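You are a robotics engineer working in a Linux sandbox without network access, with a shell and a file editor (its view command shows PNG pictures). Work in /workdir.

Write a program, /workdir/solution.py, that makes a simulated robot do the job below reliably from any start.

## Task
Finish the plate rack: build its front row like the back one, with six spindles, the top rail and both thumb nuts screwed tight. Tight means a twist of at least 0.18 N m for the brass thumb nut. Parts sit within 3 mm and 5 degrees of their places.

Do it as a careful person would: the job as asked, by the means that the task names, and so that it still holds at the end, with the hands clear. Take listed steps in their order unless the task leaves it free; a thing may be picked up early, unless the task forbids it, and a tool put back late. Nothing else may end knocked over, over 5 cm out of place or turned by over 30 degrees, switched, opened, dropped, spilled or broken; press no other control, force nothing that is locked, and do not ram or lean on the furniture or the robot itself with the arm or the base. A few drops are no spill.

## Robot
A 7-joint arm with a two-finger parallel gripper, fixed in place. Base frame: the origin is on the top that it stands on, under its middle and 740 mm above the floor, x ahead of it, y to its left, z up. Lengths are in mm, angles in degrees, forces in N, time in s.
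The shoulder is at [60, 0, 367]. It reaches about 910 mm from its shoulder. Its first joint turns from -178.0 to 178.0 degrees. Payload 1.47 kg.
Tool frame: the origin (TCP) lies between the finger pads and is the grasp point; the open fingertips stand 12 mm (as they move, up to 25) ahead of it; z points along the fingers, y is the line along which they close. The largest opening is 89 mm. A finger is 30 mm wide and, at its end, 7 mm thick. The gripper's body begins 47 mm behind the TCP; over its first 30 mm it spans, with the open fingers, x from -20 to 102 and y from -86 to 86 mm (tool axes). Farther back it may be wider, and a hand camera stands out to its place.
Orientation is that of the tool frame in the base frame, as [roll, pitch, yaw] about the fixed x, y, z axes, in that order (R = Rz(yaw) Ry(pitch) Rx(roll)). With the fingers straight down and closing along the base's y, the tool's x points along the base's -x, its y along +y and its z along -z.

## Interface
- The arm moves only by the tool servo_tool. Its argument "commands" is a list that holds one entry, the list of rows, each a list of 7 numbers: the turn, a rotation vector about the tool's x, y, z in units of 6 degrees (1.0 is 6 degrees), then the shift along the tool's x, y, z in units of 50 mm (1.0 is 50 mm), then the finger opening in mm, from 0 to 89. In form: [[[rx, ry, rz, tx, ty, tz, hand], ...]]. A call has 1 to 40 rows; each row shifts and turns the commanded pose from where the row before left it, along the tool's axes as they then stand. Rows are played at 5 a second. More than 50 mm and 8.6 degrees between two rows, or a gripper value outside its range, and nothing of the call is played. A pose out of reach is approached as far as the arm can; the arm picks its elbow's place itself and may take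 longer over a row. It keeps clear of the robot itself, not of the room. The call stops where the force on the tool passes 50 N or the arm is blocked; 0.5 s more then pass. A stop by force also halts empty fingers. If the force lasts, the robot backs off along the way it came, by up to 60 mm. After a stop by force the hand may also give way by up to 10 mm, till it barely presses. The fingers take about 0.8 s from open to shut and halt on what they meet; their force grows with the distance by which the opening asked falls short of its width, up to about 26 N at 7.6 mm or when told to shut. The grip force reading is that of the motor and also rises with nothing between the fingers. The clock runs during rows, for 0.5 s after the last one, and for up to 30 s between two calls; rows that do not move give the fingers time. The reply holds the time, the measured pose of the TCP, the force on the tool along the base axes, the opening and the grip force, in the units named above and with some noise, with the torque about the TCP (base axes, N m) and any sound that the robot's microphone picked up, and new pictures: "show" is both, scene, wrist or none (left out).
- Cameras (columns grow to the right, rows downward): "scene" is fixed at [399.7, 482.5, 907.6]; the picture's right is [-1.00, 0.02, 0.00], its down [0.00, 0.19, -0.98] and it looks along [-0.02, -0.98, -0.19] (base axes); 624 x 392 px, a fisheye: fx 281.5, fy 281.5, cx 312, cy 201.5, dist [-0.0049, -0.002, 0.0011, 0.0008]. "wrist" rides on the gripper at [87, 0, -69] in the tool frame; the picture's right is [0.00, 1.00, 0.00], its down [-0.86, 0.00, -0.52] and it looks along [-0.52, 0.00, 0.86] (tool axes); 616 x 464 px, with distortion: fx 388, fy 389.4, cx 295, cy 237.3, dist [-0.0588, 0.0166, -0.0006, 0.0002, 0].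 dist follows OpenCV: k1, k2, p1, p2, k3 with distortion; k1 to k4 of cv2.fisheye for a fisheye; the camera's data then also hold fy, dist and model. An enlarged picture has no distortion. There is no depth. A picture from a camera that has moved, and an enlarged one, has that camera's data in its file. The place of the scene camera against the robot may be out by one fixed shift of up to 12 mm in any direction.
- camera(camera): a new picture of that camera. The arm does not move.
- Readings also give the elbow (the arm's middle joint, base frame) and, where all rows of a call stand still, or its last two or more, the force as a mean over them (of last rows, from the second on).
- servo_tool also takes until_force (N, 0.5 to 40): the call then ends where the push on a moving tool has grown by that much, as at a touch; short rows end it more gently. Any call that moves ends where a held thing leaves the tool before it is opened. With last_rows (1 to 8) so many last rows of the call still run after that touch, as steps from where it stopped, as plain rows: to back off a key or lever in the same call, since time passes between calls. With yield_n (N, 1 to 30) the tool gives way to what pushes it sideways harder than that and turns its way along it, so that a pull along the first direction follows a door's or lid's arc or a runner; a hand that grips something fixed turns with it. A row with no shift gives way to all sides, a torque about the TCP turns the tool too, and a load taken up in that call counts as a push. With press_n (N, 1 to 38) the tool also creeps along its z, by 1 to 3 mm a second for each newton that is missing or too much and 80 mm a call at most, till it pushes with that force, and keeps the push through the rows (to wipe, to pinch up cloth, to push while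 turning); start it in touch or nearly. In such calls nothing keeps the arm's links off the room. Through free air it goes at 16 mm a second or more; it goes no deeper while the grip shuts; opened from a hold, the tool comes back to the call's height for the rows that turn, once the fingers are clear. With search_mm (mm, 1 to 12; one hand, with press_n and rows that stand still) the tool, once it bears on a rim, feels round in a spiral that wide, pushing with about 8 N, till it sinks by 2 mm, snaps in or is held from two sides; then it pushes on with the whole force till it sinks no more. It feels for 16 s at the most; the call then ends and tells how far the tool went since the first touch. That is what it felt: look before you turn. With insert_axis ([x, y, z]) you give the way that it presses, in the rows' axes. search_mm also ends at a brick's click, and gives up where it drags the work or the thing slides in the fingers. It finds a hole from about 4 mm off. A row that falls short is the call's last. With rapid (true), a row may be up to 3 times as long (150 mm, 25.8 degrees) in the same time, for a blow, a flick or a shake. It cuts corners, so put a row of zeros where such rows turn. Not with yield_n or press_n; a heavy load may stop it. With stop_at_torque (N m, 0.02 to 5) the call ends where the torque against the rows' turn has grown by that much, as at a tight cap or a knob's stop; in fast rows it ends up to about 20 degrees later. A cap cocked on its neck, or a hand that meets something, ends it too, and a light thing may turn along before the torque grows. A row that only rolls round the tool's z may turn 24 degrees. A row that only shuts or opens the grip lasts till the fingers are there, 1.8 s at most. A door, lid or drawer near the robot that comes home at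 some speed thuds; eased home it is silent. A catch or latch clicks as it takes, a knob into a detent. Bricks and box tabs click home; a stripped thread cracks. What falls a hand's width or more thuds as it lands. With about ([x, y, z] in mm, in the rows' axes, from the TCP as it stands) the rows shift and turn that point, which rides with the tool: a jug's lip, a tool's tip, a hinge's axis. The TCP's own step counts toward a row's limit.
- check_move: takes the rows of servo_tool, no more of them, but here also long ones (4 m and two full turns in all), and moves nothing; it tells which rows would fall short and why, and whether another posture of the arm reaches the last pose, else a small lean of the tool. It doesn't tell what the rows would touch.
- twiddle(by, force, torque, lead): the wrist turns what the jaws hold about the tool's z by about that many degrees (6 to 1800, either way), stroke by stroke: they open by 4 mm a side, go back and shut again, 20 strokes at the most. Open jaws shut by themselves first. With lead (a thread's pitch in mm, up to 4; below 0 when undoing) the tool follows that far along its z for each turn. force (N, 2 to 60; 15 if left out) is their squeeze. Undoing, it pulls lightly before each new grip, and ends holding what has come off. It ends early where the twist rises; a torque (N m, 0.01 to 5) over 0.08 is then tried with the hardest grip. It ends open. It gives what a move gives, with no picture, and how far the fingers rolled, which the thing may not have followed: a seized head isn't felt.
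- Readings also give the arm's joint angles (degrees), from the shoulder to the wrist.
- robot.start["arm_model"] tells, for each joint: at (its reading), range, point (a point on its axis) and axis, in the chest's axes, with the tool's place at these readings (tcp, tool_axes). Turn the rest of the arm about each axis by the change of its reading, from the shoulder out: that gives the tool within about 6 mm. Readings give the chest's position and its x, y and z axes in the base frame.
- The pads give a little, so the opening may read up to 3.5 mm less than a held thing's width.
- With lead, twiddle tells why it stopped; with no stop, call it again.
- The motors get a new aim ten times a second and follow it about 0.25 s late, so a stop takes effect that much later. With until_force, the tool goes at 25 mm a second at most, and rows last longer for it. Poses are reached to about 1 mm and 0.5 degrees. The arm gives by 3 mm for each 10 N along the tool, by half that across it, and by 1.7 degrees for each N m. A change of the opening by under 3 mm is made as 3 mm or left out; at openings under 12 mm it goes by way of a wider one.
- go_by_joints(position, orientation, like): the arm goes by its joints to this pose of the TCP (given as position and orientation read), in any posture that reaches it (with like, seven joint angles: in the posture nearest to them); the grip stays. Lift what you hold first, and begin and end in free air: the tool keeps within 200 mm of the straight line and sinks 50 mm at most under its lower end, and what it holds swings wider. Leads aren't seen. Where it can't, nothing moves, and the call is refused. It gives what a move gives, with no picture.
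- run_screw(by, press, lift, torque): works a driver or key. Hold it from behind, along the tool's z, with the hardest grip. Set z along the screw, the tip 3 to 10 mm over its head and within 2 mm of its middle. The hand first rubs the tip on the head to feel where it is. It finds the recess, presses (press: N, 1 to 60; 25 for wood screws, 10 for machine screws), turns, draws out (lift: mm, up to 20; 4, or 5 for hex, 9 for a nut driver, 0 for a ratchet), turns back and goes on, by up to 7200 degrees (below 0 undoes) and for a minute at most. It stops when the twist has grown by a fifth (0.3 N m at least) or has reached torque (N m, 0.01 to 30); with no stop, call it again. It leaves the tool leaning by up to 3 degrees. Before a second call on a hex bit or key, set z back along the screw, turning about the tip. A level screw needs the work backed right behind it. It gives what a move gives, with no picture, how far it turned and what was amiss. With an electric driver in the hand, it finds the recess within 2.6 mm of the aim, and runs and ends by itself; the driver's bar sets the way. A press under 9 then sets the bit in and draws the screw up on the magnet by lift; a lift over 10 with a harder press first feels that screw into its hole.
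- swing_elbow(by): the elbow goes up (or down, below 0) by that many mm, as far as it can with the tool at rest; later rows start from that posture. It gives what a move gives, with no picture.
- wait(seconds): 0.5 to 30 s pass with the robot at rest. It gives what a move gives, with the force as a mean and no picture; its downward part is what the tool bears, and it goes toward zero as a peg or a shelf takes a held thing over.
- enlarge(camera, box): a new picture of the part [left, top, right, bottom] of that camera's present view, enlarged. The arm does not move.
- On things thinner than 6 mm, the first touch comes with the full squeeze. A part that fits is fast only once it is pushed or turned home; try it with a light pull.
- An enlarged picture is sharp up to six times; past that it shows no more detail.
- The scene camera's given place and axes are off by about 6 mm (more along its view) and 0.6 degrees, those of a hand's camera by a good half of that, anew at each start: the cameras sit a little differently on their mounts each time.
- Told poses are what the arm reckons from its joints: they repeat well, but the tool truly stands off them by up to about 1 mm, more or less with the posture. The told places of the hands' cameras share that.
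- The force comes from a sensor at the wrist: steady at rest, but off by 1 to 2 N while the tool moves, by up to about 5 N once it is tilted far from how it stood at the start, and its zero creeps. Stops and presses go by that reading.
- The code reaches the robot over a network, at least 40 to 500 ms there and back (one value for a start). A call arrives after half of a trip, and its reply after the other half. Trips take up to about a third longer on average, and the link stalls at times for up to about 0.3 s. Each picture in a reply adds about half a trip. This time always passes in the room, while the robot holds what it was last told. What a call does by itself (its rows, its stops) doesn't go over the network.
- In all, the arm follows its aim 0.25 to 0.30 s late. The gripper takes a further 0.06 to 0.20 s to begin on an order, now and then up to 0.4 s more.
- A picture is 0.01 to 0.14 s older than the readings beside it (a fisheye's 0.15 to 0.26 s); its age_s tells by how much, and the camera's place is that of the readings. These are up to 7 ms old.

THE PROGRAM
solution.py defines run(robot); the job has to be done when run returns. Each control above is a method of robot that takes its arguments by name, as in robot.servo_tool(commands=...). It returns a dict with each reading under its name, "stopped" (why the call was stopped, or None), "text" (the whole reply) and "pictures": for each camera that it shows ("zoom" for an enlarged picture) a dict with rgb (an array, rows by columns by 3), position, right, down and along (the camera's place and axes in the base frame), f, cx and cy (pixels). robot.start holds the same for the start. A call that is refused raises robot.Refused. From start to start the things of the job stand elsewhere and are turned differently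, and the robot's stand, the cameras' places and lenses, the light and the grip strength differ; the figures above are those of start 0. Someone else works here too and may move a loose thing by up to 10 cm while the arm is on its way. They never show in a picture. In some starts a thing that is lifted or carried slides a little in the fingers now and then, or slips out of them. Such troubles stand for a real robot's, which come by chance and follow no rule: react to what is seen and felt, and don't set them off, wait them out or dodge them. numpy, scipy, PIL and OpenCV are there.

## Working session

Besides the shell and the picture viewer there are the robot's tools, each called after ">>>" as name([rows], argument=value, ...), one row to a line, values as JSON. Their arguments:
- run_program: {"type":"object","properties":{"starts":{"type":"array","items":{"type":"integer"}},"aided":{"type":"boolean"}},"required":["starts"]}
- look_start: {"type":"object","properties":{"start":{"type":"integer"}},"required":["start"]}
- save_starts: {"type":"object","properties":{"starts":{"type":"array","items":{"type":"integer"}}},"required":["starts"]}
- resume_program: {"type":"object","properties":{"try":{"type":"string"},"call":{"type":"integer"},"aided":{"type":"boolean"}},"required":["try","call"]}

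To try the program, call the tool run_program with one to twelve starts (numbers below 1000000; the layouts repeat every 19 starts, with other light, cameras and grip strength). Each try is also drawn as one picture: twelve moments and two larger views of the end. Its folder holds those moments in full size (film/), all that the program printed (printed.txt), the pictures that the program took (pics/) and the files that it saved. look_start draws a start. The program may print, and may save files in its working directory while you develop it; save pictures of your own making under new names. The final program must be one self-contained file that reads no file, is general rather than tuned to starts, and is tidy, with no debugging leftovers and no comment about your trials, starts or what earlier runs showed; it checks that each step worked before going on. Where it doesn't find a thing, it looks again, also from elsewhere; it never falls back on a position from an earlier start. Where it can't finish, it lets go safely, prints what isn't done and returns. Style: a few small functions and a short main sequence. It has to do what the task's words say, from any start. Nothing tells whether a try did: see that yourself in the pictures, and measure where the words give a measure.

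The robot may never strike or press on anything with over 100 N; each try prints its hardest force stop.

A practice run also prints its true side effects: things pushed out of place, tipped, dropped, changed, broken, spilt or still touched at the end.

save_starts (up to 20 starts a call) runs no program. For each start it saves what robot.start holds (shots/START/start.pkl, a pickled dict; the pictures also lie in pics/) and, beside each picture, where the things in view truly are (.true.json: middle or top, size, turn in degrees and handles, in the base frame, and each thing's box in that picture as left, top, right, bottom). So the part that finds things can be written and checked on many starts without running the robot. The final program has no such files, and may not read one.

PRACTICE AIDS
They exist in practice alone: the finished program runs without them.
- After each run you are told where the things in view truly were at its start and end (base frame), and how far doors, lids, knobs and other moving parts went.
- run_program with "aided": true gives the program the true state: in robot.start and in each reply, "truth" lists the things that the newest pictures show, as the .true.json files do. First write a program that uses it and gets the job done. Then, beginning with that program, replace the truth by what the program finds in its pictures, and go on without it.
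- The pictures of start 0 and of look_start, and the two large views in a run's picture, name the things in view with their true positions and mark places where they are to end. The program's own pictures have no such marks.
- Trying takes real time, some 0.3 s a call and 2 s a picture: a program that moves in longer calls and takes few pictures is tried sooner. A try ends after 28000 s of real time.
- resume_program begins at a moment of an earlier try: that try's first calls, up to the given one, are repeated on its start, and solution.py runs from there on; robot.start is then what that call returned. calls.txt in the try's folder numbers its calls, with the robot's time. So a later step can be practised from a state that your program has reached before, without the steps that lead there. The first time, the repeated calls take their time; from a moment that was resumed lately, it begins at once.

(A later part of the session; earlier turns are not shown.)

```bash
cd /workdir; wc -l src/*.py; cat src/a_head.py src/b_vision.py
```

```text
  130 src/a_head.py
  282 src/b_vision.py
  300 src/c_parts.py
  144 src/d_arm.py
  276 src/e_plan.py
   99 src/f_steps.py
  192 src/g_handling.py
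   83 src/h_recovery.py
  105 src/i_job.py
 1611 total
"""Finish the plate rack: six spindles, the top rail and two thumb nuts.

Everything is found with the hand camera. The rack's holes and dowel ends locate the rack and
calibrate that camera. Each part is measured just before it is taken and again in the fingers
just before it is fitted. Poses are 4 x 4 matrices in the base frame; mm and degrees throughout.
"""
from itertools import combinations, product

import cv2
import numpy as np
from scipy import ndimage
from scipy.optimize import least_squares
from scipy.spatial import cKDTree
from scipy.spatial.transform import Rotation

# The kit. The rack's frame has x along the rows, y towards the finished row, z up from the mat.
ROW = np.arange(-105.0, 106.0, 42.0)
FRONT, BACK, POST = -60.0, 60.0, 147.0
BASE_TOP, HOLE_FLOOR, RAIL_TOP, STUD_TIP = 22.0, 4.0, 178.0, 191.0
HOLES = np.array([[x, FRONT, BASE_TOP - 0.5] for x in ROW])
DOWELS = np.array([[x, BACK, RAIL_TOP] for x in ROW])
SPINDLE_LENGTH, RAIL_HEIGHT, NUT_HEIGHT = 172.0, 18.0, 16.0
TABLE, HOLDER_TOP, RAIL_REST = -14.0, 24.0, 10.0
NUT_LEAD_IN, THREAD_PITCH = 7.0, 1.0
TIGHT_TORQUE, FINAL_TORQUE = 0.2, 0.34
ATTEMPTS = 6
CLEAR = 245.0  # height of the TCP at which the empty hand passes over the whole kit

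# The robot.
SHOULDER = np.array([60.0, 0.0, 367.0])
UPPER_ARM, FOREARM, FOREARM_KINK, WRIST_OFFSET, HAND_LENGTH = 297.7, 351.2, 12.75, 76.0, 247.0
PLINTH = (0.0, 47.0, 0.0), (260.0, 315.0, 100.0)
FINGERTIP = 25.2
CAMERA_TILT = 31.0
UP = np.array([0.0, 0.0, 1.0])


class Trouble(Exception):
    """A step did not work as it should."""


# ---------------------------------------------------------------- geometry

def pose(position=(0, 0, 0), turn=(0, 0, 0)):
    """A pose from a position and a rotation vector."""
    T = np.eye(4)
    T[:3, :3] = Rotation.from_rotvec(np.radians(turn)).as_matrix()
    T[:3, 3] = position
    return T


def upright(position, yaw):
    return pose(position, (0, 0, yaw))


def pointing_down(position, yaw, lean=0.0, roll=0.0):
    """A tool pose with its x towards yaw and the fingers swung that way by lean, and sideways by roll."""
    return upright(position, yaw) @ pose(turn=(180 + roll, 0, 0)) @ pose(turn=(0, lean, 0))


def along(point, direction):
    """A pose at a point with its z along a direction and its y level."""
    return upright(point, heading(direction)) @ pose(turn=(0, 90 - elevation(direction), 0))


def raised(T, height):
    return pose(UP * height) @ T


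def backed(T, distance):
    return T @ pose((0, 0, -distance))


def inverse(T):
    return np.linalg.inv(T)


def apply(T, points):
    return np.asarray(points, float) @ T[:3, :3].T + T[:3, 3]


def turn_of(T):
    return np.degrees(Rotation.from_matrix(T[:3, :3]).as_rotvec())


def heading(vector):
    return np.degrees(np.arctan2(vector[..., 1], vector[..., 0]))


def elevation(vector):
    return np.degrees(np.arctan2(vector[2], np.hypot(*vector[:2])))


def bearing(point):
    return heading(point - SHOULDER)


def radius(point):
    return np.hypot(*(point - SHOULDER)[:2])


def polar(distance, angle, z):
    return apply(upright((*SHOULDER[:2], z), angle), (distance, 0, 0))


def wrapped(angle):
    return (angle + 180) % 360 - 180


def unit(vector):
    return vector / np.maximum(np.linalg.norm(vector, axis=-1, keepdims=True), 1e-9)


def dot(a, b):
    return np.sum(a * b, -1, keepdims=True)


def angle_about(axis, a, b):
    return np.degrees(np.arctan2(dot(np.cross(a, b), axis), dot(a, b)))[..., 0]


def distance(a, b):
    return np.linalg.norm((a - b)[:3, 3])


def in_world(poses, points):
    """Points of a body at each of a stack of its poses."""
    return points @ np.swapaxes(poses[..., :3, :3], -1, -2) + poses[..., None, :3, 3]


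# ---------------------------------------------------------------- pictures

class View:
    """A picture of the hand camera, with the camera's corrected pose."""

    def __init__(self, picture, told, correction, opening=np.inf):
        self.rgb = picture["rgb"].astype(np.float32)
        self.light = np.log(self.rgb @ np.float32([0.5, 0.4, 0.1]) + 12)
        self.tint = np.log(cv2.GaussianBlur(self.rgb, (0, 0), 0.7) + 12)
        self.smooth = cv2.GaussianBlur(self.tint, (0, 0), 0.7)
        self.focal = np.array([picture["f"], picture.get("fy", picture["f"])])
        self.centre = np.array([picture["cx"], picture["cy"]])
        self.dist = np.array(picture.get("dist", np.zeros(5)), float)
        self.told, self.opening = told, opening
        self.pose = told @ correction

    @property
    def eye(self):
        return self.pose[:3, 3]

    def project(self, points):
        local = (np.asarray(points, float) - self.eye) @ self.pose[:3, :3]
        x, y = np.moveaxis(np.clip(local[..., :2] / np.maximum(local[..., 2:], 1e-3), -2, 2), -1, 0)
        k1, k2, p1, p2, k3 = self.dist
        r2 = x * x + y * y
        gain = 1 + r2 * (k1 + r2 * (k2 + r2 * k3))
        bent = np.stack([x * gain + 2 * p1 * x * y + p2 * (r2 + 2 * x * x),
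                         y * gain + 2 * p2 * x * y + p1 * (r2 + 2 * y * y)], -1)
        return bent * self.focal + self.centre

    def rays(self, pixels):
        bent = (np.reshape(pixels, (-1, 1, 2)) - self.centre) / self.focal
        flat = cv2.undistortPoints(bent, np.eye(3), self.dist).reshape(-1, 2)
        return np.column_stack([flat, np.ones(len(flat))]) @ self.pose[:3, :3].T

    def at_height(self, pixels, z):
        rays = self.rays(pixels)
        return self.eye + rays * ((z - self.eye[2]) / np.minimum(rays[:, 2:], -0.01))

    def scale(self, points):
        """Pixels for each mm at these points."""
        return self.focal[0] / np.maximum((points - self.eye) @ self.pose[:3, 2], 1.0)

    def contains(self, pixels):
        """Whether pixels lie in the picture and clear of the fingers."""
        x, y = np.moveaxis((pixels - self.centre) / self.focal, -1, 0)
        inside = np.all((pixels > 2) & (pixels < np.array(self.light.shape[::-1]) - 3), -1)
        beside = abs(x) - self.opening / 250
        return inside & ((y < 0.1) | (beside < 0) | (beside > 0.05 + 0.8 * y))

    def sample(self, layer, points):
        return read(layer, self.project(points))


def read(layer, pixels):
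    """The values of an image at a two-dimensional array of pixels."""
    return cv2.remap(layer, pixels.astype(np.float32), None, cv2.INTER_LINEAR,
                     borderMode=cv2.BORDER_REPLICATE)


def grid(xs, ys, z=0.0):
    x, y = np.meshgrid(xs, ys)
    return np.stack([x, y, np.full(x.shape, float(z))], -1)


def peaks(score, spacing, floor):
    """The indices of the local maxima of an array, best first."""
    found = np.argwhere((score == ndimage.maximum_filter(score, spacing)) & (score > floor))
    return found[np.argsort(-score[tuple(found.T)])]


def stand_out(layer, inside, around):
    """How much higher a layer is under one mask than under another, at each place."""
    return cv2.filter2D(layer, -1, np.float32(inside / inside.sum() - around / around.sum()))


# ---------------------------------------------------------------- round marks: holes and dowel ends

def blobs(view, sign):
    """Pixels and radii of the dark (sign -1) or light (sign 1) round spots in a picture."""
    sigmas = 2 * 1.3 ** np.arange(8)
    roundness = []
    for sigma in sigmas:
        smooth = cv2.GaussianBlur(-sign * view.light, (0, 0), sigma)
        xx, yy, xy = (cv2.Sobel(smooth, -1, *order) / 4 for order in ((2, 0), (0, 2), (1, 1)))
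        roundness.append(sigma ** 2 * ((xx + yy) / 2 - np.hypot((xx - yy) / 2, xy)))
    found = peaks(np.array(roundness), (5, 7, 7), 0.05)[:120]
    return found[:, :0:-1].astype(float), 1.41 * sigmas[found[:, 0]]


def level_rows(view, pixels, radii):
    """The two ends of every level row of six spots that has the spindles' spacing and size."""
    rays = view.rays(pixels)
    drop = np.maximum(-rays[:, 2], 0.05)
    spots, sizes = rays[:, :2] / drop[:, None], radii / view.focal[0] / drop
    a, b = np.triu_indices(len(spots), 1)
    depth = np.ptp(ROW) / np.maximum(np.linalg.norm(spots[a] - spots[b], axis=1), 1e-6)
    between = spots[a, None] + np.linspace(0.2, 0.8, 4)[:, None] * (spots[b] - spots[a])[:, None]
    misses = cKDTree(spots).query(between)[0] * depth[:, None]
    good = (((misses < 3).sum(1) >= 3) & (depth > 90) & (depth < 900)
            & (abs(sizes[a] * depth - 6.5) < 3.5) & (abs(sizes[b] * depth - 6.5) < 3.5))
    return [[view.eye + d * np.append(spots[k], -1) for k in (i, j)]
            for i, j, d in zip(a[good], b[good], depth[good])]


def spot_rack(view):
    """The likeliest pose of the rack in a picture, and how many of its twelve marks agree."""
    kinds = [(marks, *blobs(view, sign)) for marks, sign in ((HOLES, -1), (DOWELS, 1))]
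    kinds = [kind for kind in kinds if len(kind[1]) >= 5]

    def agreement(rack):
        total = 0.0
        for marks, pixels, _ in kinds:
            marks = apply(rack, marks)
            misses = cKDTree(view.at_height(pixels, marks[0, 2])).query(marks)[0]
            total += np.maximum(0, 1 - (misses / 12) ** 2).sum()
        return total

    guesses = [upright((a + b) / 2, heading(b - a) + flip) @ pose(-marks.mean(0))
               for marks, pixels, radii in kinds
               for a, b in level_rows(view, pixels, radii) for flip in (0, 180)]
    return max(((g, agreement(g)) for g in guesses), key=lambda g: g[1], default=(None, 0.0))


def find_disc(view, near, size, sign, reach):
    """The middle of a level dark or light disc of radius size within reach of a point, or None."""
    step = 0.5
    span = np.arange(-int((reach + 1.6 * size) / step), int((reach + 1.6 * size) / step) + 1) * step
    patch = grid(span, span)
    away = np.linalg.norm(patch, axis=-1)
    score = stand_out(sign * view.sample(view.light, near + patch), away < 0.9 * size,
                      (away > 1.1 * size) & (away < 1.45 * size))
    middle = near + patch.reshape(-1, 3)[np.argmax(np.where(away <= reach, score, -9))]
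    spokes, radii = circle(1.0, count=40)[0], np.linspace(0.55, 1.45, 37) * size
    terms = np.column_stack([spokes[:, :2], np.ones(len(spokes))])
    for _ in range(2):
        profiles = sign * view.sample(view.light, middle + spokes[:, None] * radii[:, None])
        fall = -ndimage.gaussian_filter1d(profiles, 2, order=1, mode="nearest")
        steepest = np.maximum(fall - 0.6 * fall.max(1, keepdims=True), 1e-9)
        rim, weight = steepest @ radii / steepest.sum(1), np.ones(len(spokes))
        for _ in range(5):
            dx, dy, found_size = np.linalg.lstsq(terms * weight[:, None], rim * weight, rcond=None)[0]
            error = rim - terms @ (dx, dy, found_size)
            weight = 1 / np.hypot(1, error / 0.25)
        middle = middle + (dx, dy, 0)
    clear = (abs(error) < 0.7) & (profiles[:, :8].mean(1) - profiles[:, -8:].mean(1) > 0.2)
    whole = view.contains(view.project(middle + size * spokes)).all()
    return middle if whole and clear.mean() > 0.8 and abs(found_size / size - 1) < 0.2 else None


def sighting(view, rack):
    """A view, the rack's marks that it shows near their places, and their pixels."""
    pairs = [(mark, find_disc(view, apply(rack, mark), size, sign, 8))
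             for marks, size, sign in ((HOLES, 6.0, -1), (DOWELS, 5.4, 1)) for mark in marks]
    pairs = np.reshape([pair for pair in pairs if pair[1] is not None], (-1, 2, 3))
    return view, pairs[:, 0], view.project(pairs[:, 1])


def calibrate(sightings, correction, rack, freedom):
    """The camera's correction and the rack's pose that fit the sightings best, and the misfit.

    freedom is how far the camera and the rack's height may be off."""
    def unpack(x):
        return correction @ pose(x[:3], x[3:6]), rack @ upright((*x[7:9], x[6]), x[9])

    def misfit(x):
        correction, placed = unpack(x)
        errors = [x[:7] * (1, 1, 1, 1, 1, 1, 0.1) / freedom]
        for view, marks, pixels in sightings:
            view.pose = view.told @ correction
            points = apply(placed, marks)
            errors.append(((view.project(points) - pixels) / view.scale(points)[:, None]).ravel())
        return np.concatenate(errors)

    best = least_squares(misfit, np.zeros(10), loss="soft_l1", f_scale=0.3)
    return *unpack(best.x), np.median(abs(best.fun[7:]))


# ---------------------------------------------------------------- outlines of the parts
# An outline is a pair of arrays in the part's frame: points, and the directions along it there.

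def circle(size, centre=(0, 0, 0), count=24, towards=0.0, arc=360.0):
    angles = np.radians(towards + arc * ((np.arange(count) + 0.5) / count - 0.5))
    spokes = np.column_stack([np.cos(angles), np.sin(angles), np.zeros(count)])
    return centre + size * spokes, np.cross(UP, spokes)


def line(start, end, count):
    return np.linspace(start, end, count), np.tile(unit(np.subtract(end, start, dtype=float)), (count, 1))


def joined(*outlines):
    return tuple(np.concatenate(arrays) for arrays in zip(*outlines))


def rectangle(length, width, z, counts):
    corners = np.array([(x * length / 2, y * width / 2, z) for x, y in ((-1, -1), (1, -1), (1, 1), (-1, 1))])
    return joined(*(line(a + 2 * unit(b - a), b - 2 * unit(b - a), count)
                    for a, b, count in zip(corners, np.roll(corners, -1, 0), 2 * counts)))


def flanks(eye, size, low, high, count):
    """The two edges of an upright cylinder as they are seen from eye."""
    side = size * unit(np.cross(UP, eye))
    return joined(*(line(s * side + UP * low, s * side + UP * high, count) for s in (-1, 1)))


def across(view, poses, outline):
    """The pixels of an outline at each of the poses, and steps of one mm across it there."""
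    points = in_world(poses, outline[0])
    pixels = view.project(points)
    tangent = unit(view.project(in_world(poses, outline[0] + 0.1 * outline[1])) - pixels)
    return pixels, tangent[..., ::-1] * (1, -1) * view.scale(points)[..., None]


def edge_support(view, poses, outline, width):
    """For each pose, from 0 to 1: how clearly the picture has edges along the outline, within width."""
    support = []
    for batch in np.array_split(poses, len(poses) // 4000 + 1):
        pixels, steps = across(view, batch, outline)
        over, along = (np.linalg.norm(read(view.smooth, pixels + step) - read(view.smooth, pixels - step), axis=-1)
                       for step in (width * steps, width * steps[..., ::-1] * (1, -1)))
        support.append(np.mean(np.maximum(over - along, 0) / (over + 0.08) * view.contains(pixels), -1))
    return np.concatenate(support)


def nearest_edges(view, T, outline, reach):
    """For each point of an outline: the pixel of the clearest edge nearby, the way across, a weight."""
    (pixels,), (steps,) = across(view, T[None], outline)
    offsets = np.linspace(-1.5 * reach, 1.5 * reach, 61)
    profiles = read(view.rgb, pixels[:, None] + steps[:, None] * offsets[:, None])
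    blur = max(2.0, 0.6 / (view.scale(apply(T, outline[0].mean(0))) * (offsets[1] - offsets[0])))
    slope = np.linalg.norm(ndimage.gaussian_filter1d(profiles, blur, 1, order=1, mode="nearest"), axis=-1)
    best = np.argmax(slope * np.exp(-0.5 * (offsets / reach) ** 2), 1)[:, None]
    height = np.take_along_axis(slope, best, 1)
    crest = np.maximum(slope - 0.7 * height, 1e-9) * (abs(np.arange(61) - best) <= 2 * blur)
    contrast = 2.5 * blur * height[:, 0] / (2 * profiles.mean((1, 2)) + 40)
    weight = contrast ** 2 / (contrast ** 2 + 0.06 ** 2) * view.contains(pixels)
    found = pixels + steps * (crest @ offsets / crest.sum(1))[:, None]
    return found, steps / (np.sum(steps ** 2, 1, keepdims=True) + 1e-9), weight


def fit_outline(views, shape, guess, freedom, reach=1.5):
    """The pose near guess at which shape(eye) lies on the pictures' edges, and the share that does.

    freedom tells how far the part may be off along and about each of its own axes."""
    outlines = [shape(apply(inverse(guess), view.eye)) for view in views]
    x = np.zeros(6)

    def placed(x):
        return guess @ pose(*(x * freedom).reshape(2, 3))

    def gaps(x, edges):
        return np.concatenate([np.sum((view.project(apply(placed(x), outline[0])) - found) * way, 1)
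                               for view, outline, (found, way, _) in zip(views, outlines, edges)])

    for within in (reach, 0.6 * reach, 0.4 * reach):
        edges = [nearest_edges(view, placed(x), outline, within) for view, outline in zip(views, outlines)]
        weight = np.concatenate([edge[2] for edge in edges])
        for _ in range(4):
            gap = gaps(x, edges)
            slopes = np.column_stack([(gaps(x + d, edges) - gap) / 0.01 for d in 0.01 * np.eye(6)])
            trust = weight / (1 + (gap / (0.3 * within)) ** 2) / 0.4 ** 2
            x = x - np.linalg.solve(slopes.T * trust @ slopes + np.eye(6), slopes.T * trust @ gap + x)
    seen = sum(view.contains(view.project(apply(placed(x), o[0]))).sum() for view, o in zip(views, outlines))
    return placed(x), np.sum(weight * (abs(gaps(x, edges)) < 0.3 * reach)) / max(seen, 20)


def refit(views, shape, guess, others, freedom, reach=2.0):
    """As fit_outline, but where that fits poorly it also tries the likeliest of some other poses."""
    best, share = fit_outline(views, shape, guess, freedom, reach)
    if share > 0.75:
        return best, share
    support = sum(edge_support(view, others, shape(apply(inverse(guess), view.eye)), 1.0) for view in views)
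    ends, fits = in_world(others, shape(UP)[0][::10]), [(best, share, 0.12)]
    for _ in range(6):
        k = np.argmax(support)
        fits.append((*fit_outline(views, shape, others[k], freedom, reach), 0.0))
        support[abs(ends - ends[k]).max((1, 2)) < 5] = 0
    return max(fits, key=lambda fit: fit[1] + fit[2])[:2]
```

```bash
cd /workdir; cat src/c_parts.py
```

```text
# ---------------------------------------------------------------- the kinds of part
# Each has its frame in the middle of its underside. masks(|x|, |y|) are the part and its
# surroundings seen from above, hue is what sets it off, grips are poses of the tool on it,
# sink is how far it goes down into its place, and pushes are the forces tried there.
# A fallen one is tried in each of its tumbles, and is pinched at one of its waists.

IN_HAND = (1.5, 1, 1.5, 0.4, 1, 0.2)


def slides(xs, zs, turns):
    """The ways in which a part may have moved between the pads, in the tool's frame."""
    return np.reshape(np.array([pose((x, 0, z)) for x in xs for z in zs])[:, None]
                      @ [pose(turn=(0, turn, 0)) for turn in turns], (-1, 4, 4))


def pinch(x, low, lean, roll=0):
    """A tool pose on a part, with the lowest corner of the fingertips at the height low."""
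    corner = 15 * abs(np.sin(np.radians(lean))) + 26 * abs(np.sin(np.radians(roll)))
    return (pose((x, 0, 9), (roll, 0, 0)) @ pointing_down(UP * (low + corner - 9), 0, lean)
            @ pose((0, 0, -FINGERTIP)))


class Holder:
    size, hue, contrast, turns = (36.3, 36.3, HOLDER_TOP), (0.5, 0, 0.5), 0.4, (0,)

    @staticmethod
    def masks(x, y):
        return (np.maximum(x, y) < 15) & (np.hypot(x, y) > 9), abs(np.maximum(x, y) - 24) < 4

    @staticmethod
    def outline(eye):
        return rectangle(*Holder.size, [7, 7])


class Spindle:
    name, size, opening, hover = "spindle", (12.0, 12.0, SPINDLE_LENGTH), 30.0, 66.0
    sink = BASE_TOP - HOLE_FLOOR
    grips = [pointing_down(UP * SPINDLE_LENGTH, 0, lean) @ pose((max(lean, 0) / 4 - 4, 0, 16))
             for lean in (0, 12, -12, 24, -24)]
    symmetry, stand_off = range(0, 360, 15), (0, 14, 32)
    put_turns = [side + turn for side in (-90, 90) for turn in (-30, 30, -45, 45)]
    count, pushes, waists = 6, (5, 12), [UP * z for z in (160, 140, 115, 86)]
    tumbles = slides((0, -5, 5), (0, -7, 7), (0, -3, 3))

    @staticmethod
    def socket(eye):
        return circle(6.2, UP * (Spindle.sink - 0.5), 32)

    @staticmethod
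    def end(eye, z=SPINDLE_LENGTH):
        """The edges of a chamfered end that can be seen from eye."""
        outward = 1 if z else -1
        facing = (eye[2] - z) * outward / (np.hypot(*eye[:2]) + 1)
        arc = 2 * np.degrees(np.arccos(np.clip(-0.64 * facing, -1, 1)))
        face = circle(4.4, (0, 0, z), 20, heading(eye), 360 if facing > 0.15 else arc)
        shoulder = circle(6.0, (0, 0, z - 2.5 * outward), 16, heading(eye), max(arc, 160))
        return joined(face, shoulder) if arc > 60 else shoulder

    @staticmethod
    def outline(eye):
        return joined(flanks(eye, 6.0, 4, SPINDLE_LENGTH - 4, 20), Spindle.end(eye), Spindle.end(eye, 0))

    @staticmethod
    def above_base(eye):
        return joined(flanks(eye, 6.0, Spindle.sink + 4, SPINDLE_LENGTH - 4, 20), Spindle.end(eye))


class Rail:
    name, size, opening, hover = "top rail", (330.0, 28.0, RAIL_HEIGHT), 35.0, 80.0
    count, pushes, sink = 1, (5, 12, 20), STUD_TIP - RAIL_TOP + RAIL_HEIGHT
    hue, contrast, turns = (1, -2, 1), 0.08, range(-90, 90, 3)
    grips = [pinch(x, low, lean, side * roll) for x in (0, -42, 42) for lean in (0, 12, -12, 24, -24, 36)
             for low, roll in ((-7, 0), (2, 0), (-3, 5), (3, 8.5), (-7, 16), (1.5, 16))
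             for side in ((1, -1) if roll else (1,))]
    symmetry = put_turns = (0, 180)
    stand_off, waists = (0, 0, 53), [(x, 0, 13) for x in range(-150, 151, 50)]
    tumbles = [pose(UP * z, (roll, pitch, 0)) for z in (0, -9) for roll in (0, -25, 25) for pitch in (0, -4, 4)]
    slides = slides(range(-20, 21, 2), range(-2, 21, 2), range(-20, 21, 1))

    @staticmethod
    def masks(x, y):
        return (x < 163) & (y < 12), (x < 180) & (y < 25) & ((x > 167) | (y > 17))

    @staticmethod
    def outline(eye):
        edges = [rectangle(*Rail.size, [34, 6])]
        for top in grid(ROW, 0, RAIL_HEIGHT)[0]:
            slope = elevation(eye - top)
            edges += [circle(8.4, top, 12)] * int(slope > 20)
            edges += [circle(6.4, top - 2 * UP, 12, heading(top - eye), 360 if slope > 55 else 170)] * int(slope > 30)
        return joined(*edges)


class Nut:
    name, size, opening, hover, sink = "thumb nut", (25.0, 25.0, NUT_HEIGHT), 42.0, 60.0, NUT_LEAD_IN
    hue, contrast, turns = (0, 1, -1), 0.33, (0,)
    grips = [pinch(0, 2, lean) for lean in (0, 12, -12, 24, -24, 33)]
    symmetry = put_turns = range(0, 360, 15)
    stand_off = (-13, 0, 29)
    count, pushes, waists = 2, (5, 12), [UP * 10.5]
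    tumbles = [upright((0, 0, 0), yaw) @ pose(turn=(0, tilt, 0))
               for tilt, step in ((0, 360), (38, 45), (90, 30), (140, 45), (180, 360)) for yaw in range(0, 360, step)]
    slides = slides(np.arange(-12, 13, 1.5), np.arange(-3, 14, 1.5), range(-30, 31, 6))

    @staticmethod
    def masks(x, y):
        return abs(np.hypot(x, y) - 8) < 4, abs(np.hypot(x, y) - 18) < 4

    @staticmethod
    def socket(eye):
        return joined(circle(2.1, UP * NUT_LEAD_IN, 16), flanks(eye, 2.9, -4, NUT_LEAD_IN - 1.5, 8))

    @staticmethod
    def outline(eye):
        slope = elevation(eye - UP * 10)
        face, far, near = (NUT_HEIGHT, 15.2, 5.2) if slope > 0 else (0, 5.8, 15.8)
        edges = [(circle(12.5, UP * far, 16, heading(-eye), 180), True),
                 (circle(12.4, UP * (near if np.hypot(*eye[:2]) > 12 else far), 10, heading(eye), 120), True),
                 (circle(3.3, UP * face, 16), abs(slope) > 18),
                 (circle(7.5, UP * 0, 10, heading(eye), 150), slope < 18),
                 (flanks(eye, 12.5, 7, 14, 4), abs(slope) < 18)]
        return joined(*(edge for edge, seen in edges if seen))


# ---------------------------------------------------------------- finding parts that lie level

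MAP = grid(*[np.arange(-270, 271, 1.5)] * 2)


def top_view(views, frame, hue):
    """A map of a hue on a level plane; the median of the views hides what stands higher."""
    pixels = [view.project(apply(frame, MAP)) for view in views]
    maps = np.ma.array([read(view.tint @ np.float32(hue), p) for view, p in zip(views, pixels)],
                       mask=[~view.contains(p) for view, p in zip(views, pixels)])
    merged = np.ma.median(maps, 0)
    return np.float32(merged.filled(np.ma.median(merged)))


def spots(views, frame, kind):
    """Rough poses, and their contrasts, of things of a kind's hue and size on the plane of a frame."""
    layer, scores = top_view(views, raised(frame, kind.size[2]), kind.hue), []
    for turn in kind.turns:
        inside, around = kind.masks(*np.moveaxis(abs(apply(upright((0, 0, 0), -turn), MAP)), -1, 0)[:2])
        window = ndimage.find_objects(np.uint8(around))[0]
        scores.append(stand_out(layer, inside[window], around[window]))
    return [(frame @ upright(MAP[i, j], kind.turns[k]), scores[k][i, j])
            for k, i, j in peaks(np.array(scores), (99, 15, 15), kind.contrast)[:12]]


def find_level(views, frame, kind):
    """The poses of the things of a kind that stand on the plane of a frame, clearest first."""
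    fits = [(*fit_outline(views, kind.outline, T, (3, 3, 0.02, 0.02, 0.02, 3), 3), contrast)
            for T, contrast in spots(views, frame, kind)]
    log('level', kind.__name__, [(round(float(s), 2), round(float(c), 2)) for _, s, c in fits[:5]])
    return [T for T, support, contrast in sorted(fits, key=lambda fit: -fit[1] * fit[2]) if support > 0.5]


def find_standing(views, goal):
    """The pose of the spindle that stands in a hole, however it leans there, or None."""
    leans = np.array([pose(turn=turn) for turn in grid(*[np.arange(-3, 3.1, 0.5)] * 2).reshape(-1, 3)])
    spindle, share = refit(views, Spindle.above_base, goal, goal @ leans, (0.3, 0.3, 0.02, 1.5, 1.5, 0.01))
    log('standing', round(share, 2), apply(spindle, UP * 172) - apply(goal, UP * 172), truth_off(Spindle, spindle))
    return spindle if share > 0.28 and elevation(spindle[:3, 2]) > 87 else None


# ---------------------------------------------------------------- finding a spindle in the fingers

def swung(spindle, angles, axis=(0, 1, 0)):
    """Poses of a spindle that has swung about its top."""
    top = pose(UP * SPINDLE_LENGTH)
    return spindle @ top @ [pose(turn=turn) for turn in np.outer(angles, axis)] @ inverse(top)


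def end_support(view, poses, z):
    """For each pose: how well it shows a spindle's end at z, with plain maple leading up to it."""
    eye = apply(inverse(poses[len(poses) // 2]), view.eye)
    side = 6 * unit(eye * (1, 1, 0)) + UP * abs(z - np.arange(4.0, 60 if z else 20))[:, None]
    colours, face = (view.sample(view.tint, in_world(poses, points)) for points in (side, UP[None] * z))
    warmth = np.clip(np.min(colours[:, :16, 0] - colours[:, :16, 2], 1) / 0.15, 0, 1)
    plain = 1 / (1 + (np.max(abs(np.diff(colours[..., 0])), 1) / 0.25) ** 2)
    step = np.linalg.norm(face[:, 0] - colours[:, 0], axis=-1)
    return edge_support(view, poses, Spindle.end(eye, z), 0.45) * warmth * plain * (step / (step + 0.1) if z else 1)


def top_pattern(view, spindle):
    """The edges round a held spindle's top, to tell by whether it has moved since another picture."""
    top, patch = apply(spindle, UP * SPINDLE_LENGTH), grid(np.arange(-4, 4, 0.25), np.arange(-9, 5, 0.25))
    light = read(view.light, view.project(top) + view.scale(top) * patch[..., :2])
    slope = ndimage.gaussian_filter(light, (1.5, 2), order=(1, 0), mode="nearest").ravel()
    return np.sqrt(abs(slope - np.median(slope)))


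def top_support(view, spindle, moves):
    return np.max([end_support(view, spindle @ moves @ inverse(spindle) @ T, SPINDLE_LENGTH)
                   for T in swung(spindle, (0, -10, 10, -20, 20))], 0)


def follow_top(view, spindle):
    """The spindle, slid along itself to where the picture shows its top."""
    moves = slides(range(-6, 7, 2), -np.arange(-4, 46, 0.4), [0])
    rows = view.project(in_world(spindle @ moves, UP[None] * SPINDLE_LENGTH))[:, 0, 1]
    top, aside = apply(spindle, UP * SPINDLE_LENGTH), abs(moves[:, 0, 3])
    unmoved = abs(rows - view.project(top)[1]) < 1.5 * view.scale(top)
    best = np.argmax(top_support(view, spindle, moves) * (1 - aside / 30) * np.where(unmoved, 1.3, 1))
    return spindle if unmoved[best] else spindle @ moves[np.argmin(abs(rows - rows[best]) + 99 * aside)]


def follow_tip(views, spindle):
    """The spindle, swung to where the last picture shows its sides and its tip, and how well that fits."""
    view, sideways, angles = views[-1], np.arange(-15, 15.1, 0.2), np.arange(-35, 35, 0.15)
    eye, poses = apply(inverse(spindle), view.eye), swung(spindle, sideways, (1, 0, 0))
    support = edge_support(view, poses, flanks(eye, 6, 50, 140, 12), 0.8) * np.where(abs(sideways) < 0.5, 1.3, 1)
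    poses = swung(poses[np.argmax(support)], angles)
    before, beyond = (edge_support(view, poses, flanks(eye, 6, *span, 6), 0.8) for span in ((3, 30), (-30, -6)))
    support = end_support(view, poses, 0) * (before - beyond / 2)
    fits = [(*fit_outline(views, Spindle.outline, poses[k], IN_HAND, 1.2), support[k] - abs(angles[k]) / 250)
            for k, in peaks(support, 15, 0)[:4]]
    return max(fits, key=lambda fit: fit[1] + fit[2], default=(spindle, 0.0))[:2]


# ---------------------------------------------------------------- finding parts that have fallen

def strips(view):
    """Pairs of straight edges side by side: the plane midway between, and where a spindle would show so."""
    ends = cv2.createLineSegmentDetector().detect(cv2.normalize(view.light, None, 0, 255, cv2.NORM_MINMAX, cv2.CV_8U))[0]
    ends = np.reshape([] if ends is None else ends, (-1, 2, 2))
    ends = ends[(np.linalg.norm(ends[:, 1] - ends[:, 0], axis=1) > 22) & view.contains(ends).any(1)]
    rays = unit(view.rays(ends)).reshape(-1, 2, 3)
    normals, lengths = unit(np.cross(rays[:, 0], rays[:, 1])), np.linalg.norm(rays[:, 0] - rays[:, 1], axis=1)
    short, long = np.nonzero(lengths[:, None] < lengths)
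    middles = unit(rays.sum(1))
    widths, level = dot(middles[short], normals[long]), dot(normals[short], normals[long])
    good = ((abs(abs(widths[:, 0]) - 0.04) < 0.02) & (abs(level[:, 0]) > 0.99)
            & (np.linalg.norm(middles[short] - middles[long], axis=1) < lengths[long] / 2 + 0.03))
    places = view.eye + 12 / abs(widths + 1e-9) * (middles[short] - widths / 2 * normals[long])
    return unit(normals[long] + level * normals[short])[good], places[good]


def rods(views):
    """A point and the direction of each rod that is as thick as a spindle in two views."""
    found = []
    for (a, (normals, places)), (b, (others, there)) in combinations([(v, strips(v)) for v in views], 2):
        stretch = dot(others, b.eye - a.eye) / (others @ (places - a.eye).T)
        points, ways = a.eye + stretch[..., None] * (places - a.eye), np.cross(others[:, None], normals)
        good = ((abs(stretch - 1) < 0.2) & (np.linalg.norm(ways, axis=-1) > 0.15)
                & (np.linalg.norm(np.cross(points - there[:, None], unit(ways)), axis=-1) < 80)
                & (np.linalg.norm(points - there[:, None], axis=-1) < 150))
        found += zip(points[good], unit(ways[good]))
    return found


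def spot_spindles(views, boxes):
    """The middles of what may be spindles, lying in any way outside the known boxes, and their scores."""
    guesses, window = [], np.r_[-np.ones(9), np.ones(86), -np.ones(9)] / 86
    for point, way in rods(views):
        if crowding(point[None], 0, 3, boxes) > 0:
            continue
        poses = along(point, way * np.sign(way[2] + 1e-9)) @ slides([0], range(-190, 191, 2), [0])
        edges = [flanks(apply(inverse(poses[0]), view.eye), 6, 0, 1, 1) for view in views]
        sides = [np.min([edge_support(view, poses, (points[[k]], ways[[k]]), 1.2) for k in (0, 1)], 0)
                 for view, (points, ways) in zip(views, edges)]
        score = np.convolve(np.sort(sides, 0)[-3:].mean(0), window, "valid")
        guesses.append((poses[np.argmax(score) + 9], score.max()))
    found = []
    for guess, score in sorted(guesses, key=lambda guess: -guess[1])[:20]:
        spindle, share = fit_outline(views, Spindle.outline, guess, (3, 3, 5, 2, 2, 0.01), 2.5)
        found += [(middle_of(Spindle, spindle), share * score)] if share * score > 0.15 else []
    return found


def spot_fallen(views, frame, kind, boxes):
    """The middles of what may be parts of a kind round a frame on the mat, likeliest first."""
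    if kind is Spindle:
        found = spot_spindles(views, boxes)
    else:
        found = [(raised(T, kind.size[2]), contrast) for z in (-5, 2, 9, 17, 25, 33, 186, 196)
                 for T, contrast in spots(views, raised(frame, z - kind.size[2]), kind)]
    return [T for T, _ in sorted(found, key=lambda spot: -spot[1])]


def middle_of(kind, part):
    return part @ pose(UP * kind.size[2] / 2)


def fit_fallen(views, kind, middle):
    """The pose in which a part fits the views best near a guess at its middle, and the share that fits."""
    def settle(middle, turns):
        part = middle @ pose(-UP * kind.size[2] / 2)
        for reach in (4.0, 1.5):
            part, share = fit_outline(views, kind.outline, part, (4, 4, 4, turns, turns, 3 * (kind is Rail) + 0.01), reach)
        return part, share

    for _ in range(2):
        part, share = max((settle(middle @ T, 12 if kind is Nut else 3) for T in kind.tumbles), key=lambda fit: fit[1])
        middle = middle_of(kind, part)
    level = settle(pose(middle[:3, 3], (0, 0, heading(middle[:3, 0]))) @ pose(turn=(180 * (middle[2, 2] < 0), 0, 0)), 0.01)
    log('fallen', kind.name, round(share, 2), round(level[1], 2), 'tilt', round(90 - elevation(part[:3, 2]), 1), truth_off(kind, part))
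    return level if level[1] > share - 0.05 and abs(part[2, 2]) > 0.98 else (part, share)
```

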